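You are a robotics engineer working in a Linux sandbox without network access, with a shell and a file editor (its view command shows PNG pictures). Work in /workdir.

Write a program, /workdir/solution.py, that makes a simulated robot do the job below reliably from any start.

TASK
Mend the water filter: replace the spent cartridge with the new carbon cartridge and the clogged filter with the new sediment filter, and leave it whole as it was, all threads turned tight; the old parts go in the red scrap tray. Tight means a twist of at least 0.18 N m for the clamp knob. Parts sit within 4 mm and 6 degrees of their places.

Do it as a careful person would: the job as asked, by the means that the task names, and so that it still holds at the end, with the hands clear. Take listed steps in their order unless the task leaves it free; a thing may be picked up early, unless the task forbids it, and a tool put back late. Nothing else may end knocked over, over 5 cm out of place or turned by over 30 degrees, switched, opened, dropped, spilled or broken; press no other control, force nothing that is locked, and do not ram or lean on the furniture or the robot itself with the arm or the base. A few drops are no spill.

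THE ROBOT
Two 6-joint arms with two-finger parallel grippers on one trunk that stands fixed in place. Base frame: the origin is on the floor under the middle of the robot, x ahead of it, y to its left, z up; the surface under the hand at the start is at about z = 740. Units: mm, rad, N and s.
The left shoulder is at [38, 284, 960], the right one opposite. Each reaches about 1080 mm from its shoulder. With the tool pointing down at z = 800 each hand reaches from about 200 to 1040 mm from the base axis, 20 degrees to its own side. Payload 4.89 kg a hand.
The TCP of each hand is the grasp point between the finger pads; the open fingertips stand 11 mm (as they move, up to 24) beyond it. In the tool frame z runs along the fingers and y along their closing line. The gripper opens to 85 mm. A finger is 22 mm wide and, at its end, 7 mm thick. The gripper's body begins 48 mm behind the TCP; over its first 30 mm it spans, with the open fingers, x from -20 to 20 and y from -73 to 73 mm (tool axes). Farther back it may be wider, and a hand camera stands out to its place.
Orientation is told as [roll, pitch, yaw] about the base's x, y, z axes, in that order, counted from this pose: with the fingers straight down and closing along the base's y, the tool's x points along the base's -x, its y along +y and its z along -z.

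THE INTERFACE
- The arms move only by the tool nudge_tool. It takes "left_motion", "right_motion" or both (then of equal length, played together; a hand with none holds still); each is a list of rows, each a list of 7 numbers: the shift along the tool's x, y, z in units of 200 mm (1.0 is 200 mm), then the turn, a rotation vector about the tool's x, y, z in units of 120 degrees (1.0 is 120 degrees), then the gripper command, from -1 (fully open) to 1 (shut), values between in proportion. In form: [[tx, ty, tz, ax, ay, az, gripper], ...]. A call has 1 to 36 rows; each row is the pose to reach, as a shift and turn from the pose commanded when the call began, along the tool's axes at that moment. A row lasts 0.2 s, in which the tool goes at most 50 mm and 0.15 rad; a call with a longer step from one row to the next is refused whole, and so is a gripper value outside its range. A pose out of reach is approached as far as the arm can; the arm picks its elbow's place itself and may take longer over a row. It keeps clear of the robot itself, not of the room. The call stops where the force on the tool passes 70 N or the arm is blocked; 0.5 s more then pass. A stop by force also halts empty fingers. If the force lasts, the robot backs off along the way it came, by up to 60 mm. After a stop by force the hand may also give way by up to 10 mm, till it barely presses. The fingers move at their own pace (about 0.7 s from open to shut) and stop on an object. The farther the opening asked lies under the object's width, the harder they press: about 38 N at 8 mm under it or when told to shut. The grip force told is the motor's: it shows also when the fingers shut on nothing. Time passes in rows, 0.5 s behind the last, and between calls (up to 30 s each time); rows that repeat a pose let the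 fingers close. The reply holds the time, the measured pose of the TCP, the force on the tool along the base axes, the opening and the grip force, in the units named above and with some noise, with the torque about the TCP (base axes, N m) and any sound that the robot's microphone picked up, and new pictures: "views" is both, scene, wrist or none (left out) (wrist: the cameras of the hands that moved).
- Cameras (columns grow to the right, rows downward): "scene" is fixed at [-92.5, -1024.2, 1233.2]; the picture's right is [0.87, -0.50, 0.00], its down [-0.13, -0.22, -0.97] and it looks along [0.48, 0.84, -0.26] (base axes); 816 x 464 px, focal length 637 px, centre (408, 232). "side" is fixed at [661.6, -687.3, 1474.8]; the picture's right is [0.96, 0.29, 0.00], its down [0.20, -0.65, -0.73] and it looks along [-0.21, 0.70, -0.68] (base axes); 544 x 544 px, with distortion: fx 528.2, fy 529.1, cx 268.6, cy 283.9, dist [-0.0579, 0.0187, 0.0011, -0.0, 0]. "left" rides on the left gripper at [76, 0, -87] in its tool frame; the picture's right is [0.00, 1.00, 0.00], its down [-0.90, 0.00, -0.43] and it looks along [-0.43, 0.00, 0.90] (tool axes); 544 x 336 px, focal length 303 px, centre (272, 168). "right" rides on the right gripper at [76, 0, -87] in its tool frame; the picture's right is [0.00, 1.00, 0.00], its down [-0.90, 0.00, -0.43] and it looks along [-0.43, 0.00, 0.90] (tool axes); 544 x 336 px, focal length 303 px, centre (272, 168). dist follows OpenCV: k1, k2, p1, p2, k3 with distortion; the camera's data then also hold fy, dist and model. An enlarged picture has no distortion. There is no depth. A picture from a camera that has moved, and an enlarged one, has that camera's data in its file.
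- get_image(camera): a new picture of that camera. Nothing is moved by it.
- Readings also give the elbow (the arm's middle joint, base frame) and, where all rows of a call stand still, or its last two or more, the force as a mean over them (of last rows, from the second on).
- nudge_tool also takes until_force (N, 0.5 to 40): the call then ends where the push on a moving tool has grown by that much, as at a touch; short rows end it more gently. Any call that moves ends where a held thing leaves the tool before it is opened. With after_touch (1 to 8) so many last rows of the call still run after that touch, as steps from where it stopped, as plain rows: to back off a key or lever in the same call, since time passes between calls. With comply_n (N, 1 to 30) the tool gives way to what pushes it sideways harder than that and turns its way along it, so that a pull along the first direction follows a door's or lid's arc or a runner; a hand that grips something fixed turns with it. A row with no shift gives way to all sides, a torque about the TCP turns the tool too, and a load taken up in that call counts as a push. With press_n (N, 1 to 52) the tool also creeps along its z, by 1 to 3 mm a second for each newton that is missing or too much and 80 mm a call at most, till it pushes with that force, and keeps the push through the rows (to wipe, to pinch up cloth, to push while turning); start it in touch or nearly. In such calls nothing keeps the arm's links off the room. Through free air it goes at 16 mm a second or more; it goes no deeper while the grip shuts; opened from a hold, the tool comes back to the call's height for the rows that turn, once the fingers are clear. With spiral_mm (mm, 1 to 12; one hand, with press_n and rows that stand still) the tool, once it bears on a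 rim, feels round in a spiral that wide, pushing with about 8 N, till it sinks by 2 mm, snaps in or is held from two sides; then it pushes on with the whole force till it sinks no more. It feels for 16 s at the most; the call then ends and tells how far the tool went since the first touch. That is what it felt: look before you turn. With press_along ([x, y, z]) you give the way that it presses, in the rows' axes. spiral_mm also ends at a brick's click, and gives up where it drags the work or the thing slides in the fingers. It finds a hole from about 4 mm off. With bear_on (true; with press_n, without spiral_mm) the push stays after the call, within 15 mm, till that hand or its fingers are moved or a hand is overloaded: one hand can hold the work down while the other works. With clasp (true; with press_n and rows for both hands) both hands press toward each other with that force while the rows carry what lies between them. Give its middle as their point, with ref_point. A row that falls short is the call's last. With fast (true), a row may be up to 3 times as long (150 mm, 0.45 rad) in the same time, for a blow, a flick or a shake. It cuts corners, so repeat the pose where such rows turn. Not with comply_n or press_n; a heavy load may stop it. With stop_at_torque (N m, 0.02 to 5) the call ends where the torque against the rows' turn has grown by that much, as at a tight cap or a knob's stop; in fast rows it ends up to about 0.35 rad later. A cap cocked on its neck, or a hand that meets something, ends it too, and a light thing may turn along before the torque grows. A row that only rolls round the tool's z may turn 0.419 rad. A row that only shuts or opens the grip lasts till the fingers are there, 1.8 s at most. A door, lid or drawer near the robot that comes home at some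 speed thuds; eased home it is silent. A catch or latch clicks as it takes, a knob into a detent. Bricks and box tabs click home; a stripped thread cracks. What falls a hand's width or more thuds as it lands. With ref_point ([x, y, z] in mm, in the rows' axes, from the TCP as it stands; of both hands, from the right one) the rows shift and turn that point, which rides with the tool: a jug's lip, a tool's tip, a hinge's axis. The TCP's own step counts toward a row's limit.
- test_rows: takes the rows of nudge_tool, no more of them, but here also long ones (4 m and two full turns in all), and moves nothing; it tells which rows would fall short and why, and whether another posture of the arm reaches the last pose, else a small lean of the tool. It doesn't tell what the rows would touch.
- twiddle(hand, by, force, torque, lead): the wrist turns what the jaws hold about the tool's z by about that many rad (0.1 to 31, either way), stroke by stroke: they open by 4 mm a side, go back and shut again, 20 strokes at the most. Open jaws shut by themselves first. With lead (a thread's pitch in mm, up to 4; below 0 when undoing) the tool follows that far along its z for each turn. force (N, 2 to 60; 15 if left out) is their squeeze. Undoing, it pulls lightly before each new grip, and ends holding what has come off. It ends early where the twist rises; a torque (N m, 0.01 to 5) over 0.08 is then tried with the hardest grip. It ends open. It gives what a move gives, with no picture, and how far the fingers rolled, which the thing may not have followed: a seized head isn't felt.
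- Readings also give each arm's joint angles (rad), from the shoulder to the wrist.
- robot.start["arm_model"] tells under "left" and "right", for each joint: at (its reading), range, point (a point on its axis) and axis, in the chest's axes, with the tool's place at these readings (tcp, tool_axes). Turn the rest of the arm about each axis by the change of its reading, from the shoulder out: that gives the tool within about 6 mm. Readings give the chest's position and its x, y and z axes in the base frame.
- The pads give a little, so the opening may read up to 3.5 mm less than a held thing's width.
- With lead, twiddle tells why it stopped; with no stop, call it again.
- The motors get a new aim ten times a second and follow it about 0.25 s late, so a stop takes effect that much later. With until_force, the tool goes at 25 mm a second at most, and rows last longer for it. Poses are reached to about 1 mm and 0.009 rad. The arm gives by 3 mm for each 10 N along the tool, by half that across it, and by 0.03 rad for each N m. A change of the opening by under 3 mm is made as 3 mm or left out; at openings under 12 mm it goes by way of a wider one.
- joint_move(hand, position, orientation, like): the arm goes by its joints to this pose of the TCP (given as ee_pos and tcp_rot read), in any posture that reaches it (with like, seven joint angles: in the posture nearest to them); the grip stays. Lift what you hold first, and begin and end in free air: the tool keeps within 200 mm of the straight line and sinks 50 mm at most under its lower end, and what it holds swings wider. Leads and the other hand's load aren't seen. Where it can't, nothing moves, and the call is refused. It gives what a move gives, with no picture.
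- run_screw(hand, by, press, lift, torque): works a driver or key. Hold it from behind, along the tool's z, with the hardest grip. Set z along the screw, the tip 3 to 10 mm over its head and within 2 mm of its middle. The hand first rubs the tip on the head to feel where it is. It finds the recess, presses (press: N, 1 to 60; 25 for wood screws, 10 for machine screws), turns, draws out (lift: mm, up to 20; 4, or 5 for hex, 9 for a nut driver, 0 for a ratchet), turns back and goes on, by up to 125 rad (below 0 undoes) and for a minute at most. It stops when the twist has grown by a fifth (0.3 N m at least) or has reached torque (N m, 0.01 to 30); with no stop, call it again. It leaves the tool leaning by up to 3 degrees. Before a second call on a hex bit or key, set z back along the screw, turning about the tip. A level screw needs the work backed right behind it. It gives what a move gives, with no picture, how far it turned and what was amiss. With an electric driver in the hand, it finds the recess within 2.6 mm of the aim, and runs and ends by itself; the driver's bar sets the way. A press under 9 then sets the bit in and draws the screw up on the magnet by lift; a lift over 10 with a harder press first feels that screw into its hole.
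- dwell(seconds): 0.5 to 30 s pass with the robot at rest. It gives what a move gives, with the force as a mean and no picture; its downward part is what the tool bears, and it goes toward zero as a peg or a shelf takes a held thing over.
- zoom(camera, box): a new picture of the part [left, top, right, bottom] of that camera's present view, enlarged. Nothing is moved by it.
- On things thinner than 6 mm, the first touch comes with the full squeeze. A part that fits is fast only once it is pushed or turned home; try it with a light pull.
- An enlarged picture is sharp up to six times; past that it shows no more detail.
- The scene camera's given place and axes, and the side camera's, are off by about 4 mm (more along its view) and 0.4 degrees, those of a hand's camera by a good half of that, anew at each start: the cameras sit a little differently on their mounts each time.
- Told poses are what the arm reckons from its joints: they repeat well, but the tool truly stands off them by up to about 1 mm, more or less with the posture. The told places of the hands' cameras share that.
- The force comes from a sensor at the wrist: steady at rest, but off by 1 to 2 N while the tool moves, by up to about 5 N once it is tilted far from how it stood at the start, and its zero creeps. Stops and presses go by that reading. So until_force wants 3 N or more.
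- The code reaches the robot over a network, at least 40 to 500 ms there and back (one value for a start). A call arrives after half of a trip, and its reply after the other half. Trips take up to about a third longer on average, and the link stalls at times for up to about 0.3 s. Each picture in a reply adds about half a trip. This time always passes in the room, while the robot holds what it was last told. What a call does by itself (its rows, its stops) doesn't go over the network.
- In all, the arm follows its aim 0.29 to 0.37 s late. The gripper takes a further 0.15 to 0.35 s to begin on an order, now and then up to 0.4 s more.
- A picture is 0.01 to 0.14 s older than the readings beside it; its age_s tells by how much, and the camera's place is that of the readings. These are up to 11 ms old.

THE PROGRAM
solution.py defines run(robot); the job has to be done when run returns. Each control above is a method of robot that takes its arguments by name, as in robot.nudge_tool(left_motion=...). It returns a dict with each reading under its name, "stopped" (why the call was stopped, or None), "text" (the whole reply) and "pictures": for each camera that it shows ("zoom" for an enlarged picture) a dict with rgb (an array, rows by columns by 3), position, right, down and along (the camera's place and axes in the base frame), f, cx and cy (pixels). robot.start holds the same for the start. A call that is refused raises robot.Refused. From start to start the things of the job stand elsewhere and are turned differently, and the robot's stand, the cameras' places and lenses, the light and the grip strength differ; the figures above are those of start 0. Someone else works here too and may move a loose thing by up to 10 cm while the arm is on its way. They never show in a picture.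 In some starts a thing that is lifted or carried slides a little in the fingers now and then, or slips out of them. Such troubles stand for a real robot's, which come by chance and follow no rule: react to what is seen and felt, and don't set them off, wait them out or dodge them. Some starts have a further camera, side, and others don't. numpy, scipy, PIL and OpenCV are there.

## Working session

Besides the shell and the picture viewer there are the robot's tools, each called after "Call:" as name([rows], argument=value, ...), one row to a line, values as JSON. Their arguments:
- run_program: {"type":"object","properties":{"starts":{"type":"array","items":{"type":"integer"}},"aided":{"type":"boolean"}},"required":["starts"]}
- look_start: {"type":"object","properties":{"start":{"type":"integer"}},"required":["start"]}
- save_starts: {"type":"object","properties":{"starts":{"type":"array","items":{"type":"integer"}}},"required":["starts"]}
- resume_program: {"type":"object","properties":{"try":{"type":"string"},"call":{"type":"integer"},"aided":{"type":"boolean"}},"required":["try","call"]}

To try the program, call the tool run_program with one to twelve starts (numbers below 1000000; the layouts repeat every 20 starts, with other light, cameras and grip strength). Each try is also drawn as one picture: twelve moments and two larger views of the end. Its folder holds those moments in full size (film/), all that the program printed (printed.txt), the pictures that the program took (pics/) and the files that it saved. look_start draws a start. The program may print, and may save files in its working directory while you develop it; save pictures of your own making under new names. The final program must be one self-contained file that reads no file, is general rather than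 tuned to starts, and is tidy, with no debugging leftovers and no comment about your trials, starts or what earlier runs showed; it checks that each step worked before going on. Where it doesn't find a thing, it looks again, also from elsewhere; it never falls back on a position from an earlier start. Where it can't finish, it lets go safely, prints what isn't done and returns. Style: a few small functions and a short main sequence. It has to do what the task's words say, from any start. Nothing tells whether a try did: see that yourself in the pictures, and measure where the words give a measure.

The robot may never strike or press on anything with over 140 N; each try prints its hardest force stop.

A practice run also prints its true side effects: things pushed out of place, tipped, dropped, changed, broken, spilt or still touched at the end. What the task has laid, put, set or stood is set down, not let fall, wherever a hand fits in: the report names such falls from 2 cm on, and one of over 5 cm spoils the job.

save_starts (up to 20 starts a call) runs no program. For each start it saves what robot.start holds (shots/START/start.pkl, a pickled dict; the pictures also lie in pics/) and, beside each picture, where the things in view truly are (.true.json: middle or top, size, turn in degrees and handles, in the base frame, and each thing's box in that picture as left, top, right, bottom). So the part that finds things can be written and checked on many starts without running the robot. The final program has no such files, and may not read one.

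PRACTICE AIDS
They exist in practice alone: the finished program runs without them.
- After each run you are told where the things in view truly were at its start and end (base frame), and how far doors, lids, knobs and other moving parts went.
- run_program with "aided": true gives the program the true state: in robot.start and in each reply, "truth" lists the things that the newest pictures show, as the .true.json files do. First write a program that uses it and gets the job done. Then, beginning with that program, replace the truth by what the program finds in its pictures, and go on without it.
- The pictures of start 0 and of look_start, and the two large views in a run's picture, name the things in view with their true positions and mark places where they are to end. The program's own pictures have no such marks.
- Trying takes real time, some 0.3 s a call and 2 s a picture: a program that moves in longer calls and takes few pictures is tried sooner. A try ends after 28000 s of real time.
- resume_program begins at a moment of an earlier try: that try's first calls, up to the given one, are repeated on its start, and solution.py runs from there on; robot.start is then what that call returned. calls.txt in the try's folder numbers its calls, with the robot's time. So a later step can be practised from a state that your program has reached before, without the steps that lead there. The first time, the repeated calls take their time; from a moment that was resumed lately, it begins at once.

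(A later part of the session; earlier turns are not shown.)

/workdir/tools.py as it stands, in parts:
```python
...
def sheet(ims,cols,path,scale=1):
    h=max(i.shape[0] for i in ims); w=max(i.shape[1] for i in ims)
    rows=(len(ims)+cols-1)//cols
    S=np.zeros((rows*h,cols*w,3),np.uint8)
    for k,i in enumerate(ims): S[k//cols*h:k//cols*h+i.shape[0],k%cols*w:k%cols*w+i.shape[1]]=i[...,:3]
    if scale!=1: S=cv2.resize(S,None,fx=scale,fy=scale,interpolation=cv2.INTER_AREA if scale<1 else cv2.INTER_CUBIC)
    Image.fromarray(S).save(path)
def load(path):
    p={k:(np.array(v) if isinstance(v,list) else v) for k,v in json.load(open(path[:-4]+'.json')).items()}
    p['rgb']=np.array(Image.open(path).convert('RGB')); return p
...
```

```bash
cd /workdir; grep -l "left the tool" runs/*/*.txt; grep -h -B3 -A6 "left the tool" runs/01[5-7]_*/log.txt | cut -c1-170 | head -120
```

```text
runs/010_start5/log.txt
runs/010_start5/printed.txt
runs/016_start38/log.txt
runs/016_start38/printed.txt
runs/017_start26/log.txt
runs/017_start26/printed.txt
runs/017_start35/log.txt
runs/017_start35/printed.txt
 445.6   pose [616.56, -10.47, 821.0] heading 12.0 room 36.29
 455.7   #40 spent cartridge q 0.48 [616.74, -10.62, 845.0] ax [0.0, 0.0, 1.0] err [0.7, 1.4, 0.5] tilt 0
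 457.9 took spent cartridge [616.0, -10.3, 821.9] w 45.6 F [-0.9, -1.0, 1.6]
 462.3    stop right stopped in row 2 (right hand): the held thing left the tool; the comma [616.0, -10.3, 889.9] [-1.1, -0.5, 0.2]
 462.3 TROUBLE the spent cartridge slipped out of the fingers
 472.1   #41 spent cartridge q 0.5 [605.22, -7.71, 819.0] ax [0.0, 0.0, 1.0] err [-10.8, 3.3, -25.5] tilt 0
 472.1   #41 spent cartridge q 0.74 [615.24, -10.46, 842.62] ax [0.0, 0.0, 1.0] err [-0.8, 0.5, -1.9] tilt 0
 474.4   #42 spent cartridge q 0.44 [608.69, -4.6, 819.0] ax [0.0, 0.0, 1.0] err [-7.3, 6.4, -25.5] tilt 0
 474.4   #42 spent cartridge q 0.85 [614.93, -9.84, 842.56] ax [0.0, 0.0, 1.0] err [-1.1, 1.2, -1.9] tilt 0
 474.4 found spent cartridge [614.93, -9.84, 842.56] [0.0, 0.0, 1.0]
--
 691.9   pose [521.78, 354.4, 771.0] heading -14.44 room 16.55
 700.7   #71 clamp knob q 0.24 [523.15, 354.03, 767.0] ax [0.0, 0.0, 1.0] err [-1.8, 1.0, 1.5] tilt 19
 706.4 took clamp knob [521.5, 353.4, 772.1] w 31.7 F [-1.0, -2.4, 3.9]
 710.0    stop left stopped in row 5 (left hand): the held thing left the tool; the comman [521.5, 354.8, 971.5] [0.3, -0.3, -2.6]
 710.0 TROUBLE the clamp knob slipped out of the fingers
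 713.9   #72 clamp knob q 0.32 [664.31, 43.98, 767.0] ax [0.0, 0.0, 1.0] err [275.3, -528.0, 16.0] tilt 180
 713.9   #72 clamp knob q 0.0 [718.59, 2.59, 921.0] ax [0.0, 0.0, 1.0] err [329.6, -569.4, 170.0] tilt 180
 718.2   #73 clamp knob q 0.17 [652.06, 26.22, 767.0] ax [0.0, 0.0, 1.0] err [263.1, -545.8, 16.0] tilt 180
 718.2   #73 clamp knob q 0.3 [719.1, 3.93, 937.0] ax [0.0, 0.0, 1.0] err [330.1, -568.1, 186.0] tilt 180
 721.5   #74 clamp knob q 0.36 [672.12, -208.84, 767.0] ax [0.0, 0.0, 1.0] err [283.1, -780.8, 16.0] tilt 180
--
 436.7   pose [486.86, 221.48, 795.0] heading 42.0 room 22.29
 441.5   #41 carbon cartridge q 0.88 [486.7, 221.69, 819.0] ax [0.0, 0.0, 1.0] err [-1.3, -0.3, 0.5] tilt 0
 443.2 took carbon cartridge [486.6, 221.6, 795.3] w 45.6 F [1.1, -5.6, 0.8]
 446.9    stop left stopped in row 5 (left hand): the held thing left the tool; the comman [487.1, 221.4, 990.8] [1.6, -4.6, -0.3]
 446.9 TROUBLE the carbon cartridge slipped out of the fingers
 451.7   #42 carbon cartridge q 0.22 [577.17, 323.14, 819.0] ax [0.0, 0.0, 1.0] err [382.2, 136.1, 56.0] tilt 91
 451.7   #42 carbon cartridge q -0.05 [517.96, 36.79, 861.0] ax [0.0, 0.0, 1.0] err [323.0, -150.2, 98.0] tilt 91
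 453.1   #43 carbon cartridge q 0.44 [552.11, -190.84, 819.0] ax [0.0, 0.0, 1.0] err [355.1, -377.8, 56.0] tilt 91
 453.1   #43 carbon cartridge q -0.01 [516.82, 37.57, 845.0] ax [0.0, 0.0, 1.0] err [319.8, -149.4, 82.0] tilt 91
 456.2   #44 carbon cartridge q 0.82 [549.97, -189.79, 819.0] ax [0.0, 0.0, 1.0] err [354.0, -376.8, 57.0] tilt 90
--
 460.4   pose [549.38, -190.94, 795.0] heading 54.0 room 18.59
 467.2   #46 carbon cartridge q 0.76 [549.26, -190.79, 819.0] ax [0.0, 0.0, 1.0] err [353.3, -377.8, 57.0] tilt 90
 468.9 took carbon cartridge [549.4, -191.1, 794.7] w 45.6 F [0.2, -5.0, 0.4]
 472.5    stop left stopped in row 5 (left hand): the held thing left the tool; the comman [548.9, -191.0, 994.8] [0.5, -5.2, 0.2]
 472.5 TROUBLE the carbon cartridge slipped out of the fingers
 477.5   #47 carbon cartridge q 0.79 [560.51, -197.52, 819.0] ax [0.0, 0.0, 1.0] err [364.5, -384.5, 57.0] tilt 90
 477.5   #47 carbon cartridge q -0.05 [518.31, 35.43, 845.0] ax [0.0, 0.0, 1.0] err [322.3, -151.6, 83.0] tilt 90
 479.3   #48 carbon cartridge q 0.8 [560.55, -197.81, 819.0] ax [0.0, 0.0, 1.0] err [364.6, -384.8, 57.0] tilt 90
 479.3   #48 carbon cartridge q 0.12 [517.58, 36.23, 845.0] ax [0.0, 0.0, 1.0] err [321.6, -150.8, 83.0] tilt 90
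 479.3 found carbon cartridge [560.55, -197.81, 819.0] [0.0, 0.0, 1.0]
```

```bash
cd /workdir; python3 - <<'E'
import pickle
D=pickle.load(open('runs/017_start35/data.pkl','rb'))
print(len(D))
for t in D[42]['truth']: print(t)
E
cat dev/sh2.py; cat dev/lg.sh; cat dev/t14.py
```

```text
51
{'name': 'water filter', 'centre': [526.0, 4.0, 827.0], 'size': [199.0, 110.0, 174.0], 'yaw': -79.0, 'tilt': 0, 'foot_top_z': [740.0, 914.0]}
{'name': 'carbon cartridge', 'centre': [195.0, 187.0, 763.0], 'size': [46.0, 46.0, 75.0], 'yaw': 22.0, 'tilt': 91, 'foot_top_z': [730.0, 796.0]}
{'name': 'sediment filter', 'centre': [479.0, 315.0, 765.0], 'size': [46.0, 46.0, 42.0], 'yaw': -89.0, 'tilt': 0, 'foot_top_z': [744.0, 786.0]}
{'name': 'clear housing', 'centre': [561.0, 303.0, 808.0], 'size': [58.0, 58.0, 128.0], 'yaw': -79.0, 'tilt': 0, 'foot_top_z': [744.0, 872.0]}
{'name': 'clamp knob', 'centre': [639.0, 282.0, 755.0], 'size': [36.0, 31.0, 23.0], 'yaw': -78.0, 'tilt': 0, 'foot_top_z': [744.0, 767.0]}
{'name': 'spent cartridge', 'centre': [551.0, -190.0, 781.0], 'size': [46.0, 46.0, 75.0], 'yaw': -36.0, 'tilt': 0, 'foot_top_z': [744.0, 819.0]}
{'name': 'clogged filter', 'centre': [535.0, -258.0, 765.0], 'size': [46.0, 46.0, 42.0], 'yaw': -15.0, 'tilt': 0, 'foot_top_z': [744.0, 786.0]}
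{'name': 'filter scrap', 'top': [544.0, -224.0, 744.0], 'size': [164.0, 144.0], 'yaw': -102.0}
{'name': 'grey tray', 'centre': [563.0, 276.0, 747.0], 'size': [190.0, 260.0, 14.0], 'yaw': -83.0, 'tilt': 0, 'foot_top_z': [740.0, 754.0]}
# python3 sh2.py cols scale run:idx,idx   -> v.png with the fits drawn
import sys,pickle; sys.path.insert(0,'/workdir')
from tools import *
exec(open('/workdir/dev/main.py').read())
class R: start=start(0)
J=Job(R); TH={t.name:t for t in (J.filter,J.grey,J.red,*J.parts)}
def load_view(d):
    pic=dict(d['pic']); pic['rgb']=cv2.imdecode(pic['rgb'],1)
    return View(pic,d['mount'],[c@d['R'].T+d['p'] for c in finger_corners(d['w'])]),pic['rgb'].copy()
def draw(im,V,shape,c,M,col=(0,255,0),s=1):
    for u in V.outline(shape,c[None],M)[2]: cv2.circle(im,tuple(((u+.5)*s*16-8).astype(int).tolist()),9,col,-1,cv2.LINE_AA,4)
if __name__=='__main__':
  ims=[]; s=float(sys.argv[2])
  for a in sys.argv[3:]:
    r,idx=a.split(':'); D=pickle.load(open(f'/workdir/runs/{r}/data.pkl','rb'))
    for i in idx.split(','):
        d=D[int(i)]; V,im=load_view(d); im=cv2.resize(im,None,fx=s,fy=s,interpolation=cv2.INTER_CUBIC)
        if d['fits']:
            n,q,c,M=max(d['fits'],key=lambda f:f[1]); draw(im,V,TH[n].shape,c,M,s=s); cv2.putText(im,'%s %s %.2f'%(i,n,q),(5,15),0,.5,(255,255,0))
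        ims.append(im)
  sheet(ims,int(sys.argv[1]),'/workdir/v.png')
# lg.sh run t0 t1
awk -v a=$2 -v b=$3 '$1>=a && $1<=b' /workdir/runs/$1/log.txt | sed 's/ax \[-\?0.0, -\?0.0, 1.0\] //; s/ tilt 0//; s/stopped in row . (.* hand): the force on the tool changed by as mu[a-z]*/touch/; s/  */ /g' | cut -c1-150
# replay logged looks with the present vision code: python3 t14.py pattern
import sys; pat=sys.argv[1]; sys.argv=['x']
exec(open('sh2.py').read().split("if __name__")[0])
import glob
from collections import defaultdict
NM={'housing':'clear housing','red tray':'red scrap tray'}
rng=np.random.default_rng(0); res=defaultdict(list); bad=[]
def true(th,T):
    t=T.get(NM.get(th.name,th.name))
    if not t or t['tilt']>3: return None,None
    c=np.array(t['centre'],float); M=turn(UP*t['yaw'])
    if th is J.filter: return at_height(c+M@[-32.5,0,0],782),M
    return c+UP*th.height/2,M
for f in sorted(glob.glob(f'../runs/{pat}/data.pkl')):
    for i,d in enumerate(pickle.load(open(f,'rb'))[:75]):
        T={t['name']:t for t in d['truth'] or []}
        if not d['fits']: continue
        n,q,c,M=d['fits'][0]; th=TH[n]; c0,M0=true(th,T)
        if c0 is None or not d['mount'].any(): continue
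        if th is J.knob: M0=M0@turn(UP*30)
        pic=dict(d['pic']); pic['rgb']=cv2.imdecode(pic['rgb'],1); hid=[k@d['R'].T+d['p'] for k in finger_corners(d['w'])]
        held=d['w']<59 and any(true(p,T)[0] is not None and np.linalg.norm(true(p,T)[0]-d['p'])<35 and abs(p.width-d['w'])<3 for p in J.parts)
        if th not in J.parts:
            for p in J.parts:
                a,_=true(p,T)
                if a is not None and (np.linalg.norm(a-d['p'])<35 or th is J.filter and apart(a,c0)<6): hid.append(p.body+a)
        V=View(pic,d['mount'],hid); id=f.split('start')[1][:2]+':%d'%i
        if len(d['fits'])==2 and th in J.parts:
            q,p,_=search(V,th,grid(300,400,4)+[560,160*np.sign(c0[1]),c0[2]],th.yaws); res[n[:7]+' search'].append((q,0,apart(p,c0)))
        elif th in J.parts and held:
            e=c0+UP*rng.uniform(0,40); q,p,_=best_fit(View(pic,d['mount'],[]),th,e+np.outer(np.arange(-45,8),UP),[M],near(e),(1,1,3)); res[n[:7]+' slide'].append((q,0,abs(p[2]-c0[2])))
        else:
            kind=n[:7]+(' grasp' if np.linalg.norm(d['p']-c0)<40 else ' held' if held else ' hover')+(' rod' if c0[2]-th.height>760 else '')
            if 'grasp rod' in kind: continue
            def best(e): return best_fit(V,th,e+grid(6,6,1.5),[M0@y for y in (th.yaws if th is J.knob else [STRAIGHT])],near(e))
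            a=rng.uniform(0,6.3); w=np.array([np.cos(a),np.sin(a),0]); q,p,_=best(c0+w); res[kind].append((q,best(c0+rng.uniform(20,60)*w)[0],apart(p,c0)))
        r=list(res.values())
        if q<.3 and 'grey' not in n: bad.append('%s %s %.2f'%(id,n[:5],q))
for k,r in sorted(res.items()):
    r=np.array(r); print('%-18s %2d  q %.2f %.2f | false %.2f  err %.1f %.1f'%(k,len(r),r[:,0].min(),np.median(r[:,0]),r[:,1].max(),np.median(r[:,2]),r[:,2].max()))
print(bad)
```

```bash
cd /workdir; python3 - <<'E'
import pickle,cv2,numpy as np
D=pickle.load(open('runs/015_start0/data.pkl','rb'))
ims=[]
for i,d in enumerate(D):
    if any(f[0] in('carbon cartridge',) for f in d['fits']): print(i,[f[0] for f in d['fits']], d['p'])
D2=pickle.load(open('runs/017_start35/data.pkl','rb'))
for d in (D2[40],D2[41],D2[42],D2[43]):
    ims.append(cv2.imdecode(d['pic']['rgb'],1)[...,::-1])
cv2.imwrite('v.png',np.vstack([np.hstack(ims[:2]),np.hstack(ims[2:])]))
E
```

```text
20 ['carbon cartridge', 'carbon cartridge'] [ 505.2  179.9 1120. ]
21 ['carbon cartridge', 'carbon cartridge'] [525.5 223.7 989.9]
44 ['carbon cartridge'] [550.5 225.1 874.8]
45 ['carbon cartridge'] [548.8 222.2 794.3]
47 ['carbon cartridge'] [552.7  23.5 990.2]
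48 ['carbon cartridge'] [552.2  22.9 900.6]
```

View /workdir/v.png

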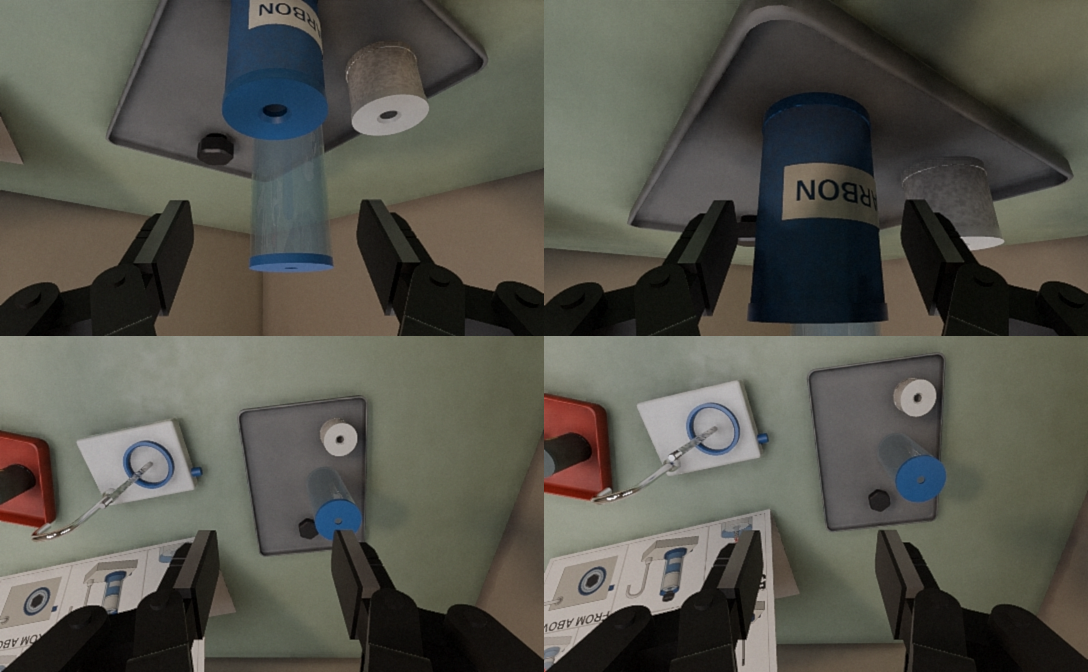

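```bash
cd /workdir; python3 - <<'E'
import pickle,cv2,numpy as np,glob
from tools import *
ims=[]
for f in sorted(glob.glob('runs/01[67]_*/data.pkl')):
    D=pickle.load(open(f,'rb'))
    best={}
    for i,d in enumerate(D):
        for t in d['truth'] or []:
            if t['tilt']>25 if 'tilt' in t else False:
                pic=d['pic']; r=np.array(t['centre'])-pic['position']; z=r@np.array(pic['along'])
                u=pic['cx']+pic['f']*(r@np.array(pic['right']))/z; v=pic['cy']+pic['f']*(r@np.array(pic['down']))/z
                if z>0 and 20<u<524 and 20<v<230 and (t['name'] not in best or z<best[t['name']][0]): best[t['name']]=(z,i,u,v,t)
    for n,(z,i,u,v,t) in best.items():
        print(f,i,round(z),t['name'],t['centre'],t['tilt'])
        im=cv2.imdecode(D[i]['pic']['rgb'],1); s=int(45*303/z)
        im=cv2.getRectSubPix(im,(2*s,2*s),(float(u),float(v))); ims.append(cv2.resize(im,(300,300),interpolation=cv2.INTER_CUBIC))
sheet(ims,4,'v.png')
E
```

```text
runs/016_start21/data.pkl 41 117 spent cartridge [613.0, -288.0, 1060.0] 40
runs/016_start21/data.pkl 46 118 carbon cartridge [664.0, -16.0, 1058.0] 40
runs/016_start23/data.pkl 41 116 spent cartridge [621.0, -268.0, 1060.0] 40
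runs/016_start23/data.pkl 46 118 carbon cartridge [610.0, 2.0, 1058.0] 40
runs/016_start24/data.pkl 49 116 spent cartridge [603.0, -290.0, 1061.0] 40
runs/016_start24/data.pkl 54 116 carbon cartridge [587.0, -8.0, 1059.0] 40
runs/016_start26/data.pkl 58 116 spent cartridge [729.0, -270.0, 1061.0] 40
runs/016_start26/data.pkl 63 118 carbon cartridge [761.0, 1.0, 1059.0] 39
runs/016_start34/data.pkl 47 117 spent cartridge [673.0, -260.0, 1060.0] 40
runs/016_start34/data.pkl 52 118 carbon cartridge [767.0, 3.0, 1058.0] 40
runs/016_start35/data.pkl 49 133 spent cartridge [563.0, -225.0, 1030.0] 40
runs/016_start38/data.pkl 48 116 spent cartridge [619.0, -235.0, 1063.0] 40
runs/016_start38/data.pkl 53 116 carbon cartridge [657.0, -12.0, 1060.0] 40
runs/016_start39/data.pkl 45 119 spent cartridge [709.0, -312.0, 1056.0] 37
runs/016_start39/data.pkl 50 117 carbon cartridge [658.0, -14.0, 1061.0] 40
runs/017_start22/data.pkl 43 118 spent cartridge [435.0, -139.0, 1059.0] 40
runs/017_start22/data.pkl 48 118 carbon cartridge [398.0, 198.0, 1059.0] 40
runs/017_start26/data.pkl 37 116 spent cartridge [636.0, -150.0, 1061.0] 40
runs/017_start26/data.pkl 42 119 carbon cartridge [671.0, 122.0, 1058.0] 40
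runs/017_start26/data.pkl 93 318 clamp knob [389.0, 572.0, 751.0] 180
runs/017_start27/data.pkl 39 119 spent cartridge [543.0, -166.0, 1059.0] 40
runs/017_start27/data.pkl 44 116 carbon cartridge [613.0, 121.0, 1060.0] 40
runs/017_start28/data.pkl 37 116 spent cartridge [534.0, -125.0, 1061.0] 40
runs/017_start28/data.pkl 45 116 carbon cartridge [407.0, 152.0, 1059.0] 40
runs/017_start29/data.pkl 39 126 spent cartridge [483.0, -131.0, 1044.0] 40
runs/017_start29/data.pkl 44 116 carbon cartridge [458.0, 136.0, 1060.0] 40
runs/017_start35/data.pkl 37 116 spent cartridge [490.0, -103.0, 1060.0] 40
runs/017_start37/data.pkl 38 116 spent cartridge [622.0, -125.0, 1059.0] 39
runs/017_start37/data.pkl 43 117 carbon cartridge [724.0, 184.0, 1060.0] 40
runs/017_start39/data.pkl 37 118 spent cartridge [616.0, -191.0, 1059.0] 40
runs/017_start39/data.pkl 42 118 carbon cartridge [564.0, 105.0, 1058.0] 40
runs/017_start39/data.pkl 76 196 clamp knob [407.0, 27.0, 759.0] 90
```

```bash
cd /workdir; python3 - <<'E'
import pickle,cv2,numpy as np,glob
from tools import *
ims=[]
for f,i,n in (('017_start26',93,'clamp knob'),('017_start39',76,'clamp knob'),('017_start39',75,'clamp knob'),('017_start35',40,'clamp knob'),('017_start35',42,'clamp knob'),('015_start0',22,'clamp knob')):
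    d=pickle.load(open(f'runs/{f}/data.pkl','rb'))[i]
    t=[t for t in d['truth'] if t['name']==n]
    if not t: continue
    t=t[0]; pic=d['pic']; r=np.array(t['centre'])-pic['position']; z=r@np.array(pic['along'])
    u=pic['cx']+pic['f']*(r@np.array(pic['right']))/z; v=pic['cy']+pic['f']*(r@np.array(pic['down']))/z
    im=cv2.imdecode(pic['rgb'],1)[...,::-1].copy(); s=int(35*303/z)
    im=cv2.getRectSubPix(im,(2*s,2*s),(float(u),float(v))); im=(255*(im/255.)**.5).astype(np.uint8); ims.append(cv2.resize(im,(260,260),interpolation=cv2.INTER_CUBIC))
cv2.imwrite('v.png',np.hstack(ims))
E
```

```text
(no output)
```

View /workdir/v.png

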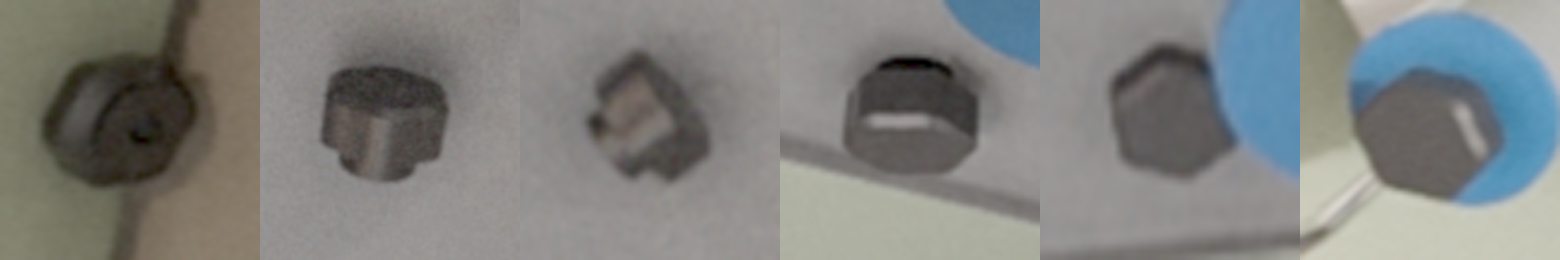

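```bash
cd /workdir; sh dev/lg.sh 017_start35 479 900; tail -5 runs/017_start35/printed.txt | cut -c1-400; tail -12 runs/017_start35/calls.txt | cut -c1-200
```

```text
 479.3 #48 carbon cartridge q 0.8 [560.55, -197.81, 819.0] err [364.6, -384.8, 57.0] tilt 90
 479.3 #48 carbon cartridge q 0.12 [517.58, 36.23, 845.0] err [321.6, -150.8, 83.0] tilt 90
 479.3 found carbon cartridge [560.55, -197.81, 819.0] [0.0, 0.0, 1.0]
 479.3 pose [560.55, -197.81, 795.0] heading 42.0 room 16.8
 483.2 #49 carbon cartridge q 0.83 [559.22, -198.85, 819.0] err [363.2, -385.8, 57.0] tilt 90
 483.2 pose [559.22, -198.85, 795.0] heading 42.0 room 17.92
 491.8 #50 carbon cartridge q 0.75 [559.32, -198.62, 819.0] err [363.3, -385.6, 57.0] tilt 90
 493.5 took carbon cartridge [559.1, -198.4, 795.0] w 44.9 F [0.1, -5.3, 0.3]
 500.0 TROUBLE the left arm did not get to its place
 504.8 TROUBLE the left arm did not get to its place
 504.8 pose [494.55, 219.35, 795.0] heading 18.22 room 23.1
 508.7 TROUBLE the left arm did not get to its place
 513.4 TROUBLE the left arm did not get to its place
 513.4 pose [494.55, 219.35, 795.0] heading 18.22 room 23.1
 517.3 TROUBLE the left arm did not get to its place
 522.0 TROUBLE the left arm did not get to its place
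 522.0 pose [494.55, 219.35, 795.0] heading 18.22 room 23.1
 525.9 TROUBLE the left arm did not get to its place
 530.6 TROUBLE the left arm did not get to its place
 530.6 pose [494.55, 219.35, 795.0] heading 18.22 room 23.1
 534.5 TROUBLE the left arm did not get to its place
 537.1 cpu 15.56 pics 51
 522.0 TROUBLE the left arm did not get to its place
 525.9 TROUBLE the left arm did not get to its place
 530.6 TROUBLE the left arm did not get to its place
 534.5 TROUBLE the left arm did not get to its place
Not done, because the left arm did not get to its place: fit new parts, close filter
240 525.9 s nudge_tool
241 526.8 s nudge_tool
242 527.8 s nudge_tool
243 528.7 s nudge_tool
244 529.7 s nudge_tool
245 530.6 s nudge_tool
246 531.6 s nudge_tool
247 532.6 s nudge_tool
248 533.5 s nudge_tool
249 534.5 s nudge_tool
250 536.2 s nudge_tool
251 537.1 s nudge_tool
```

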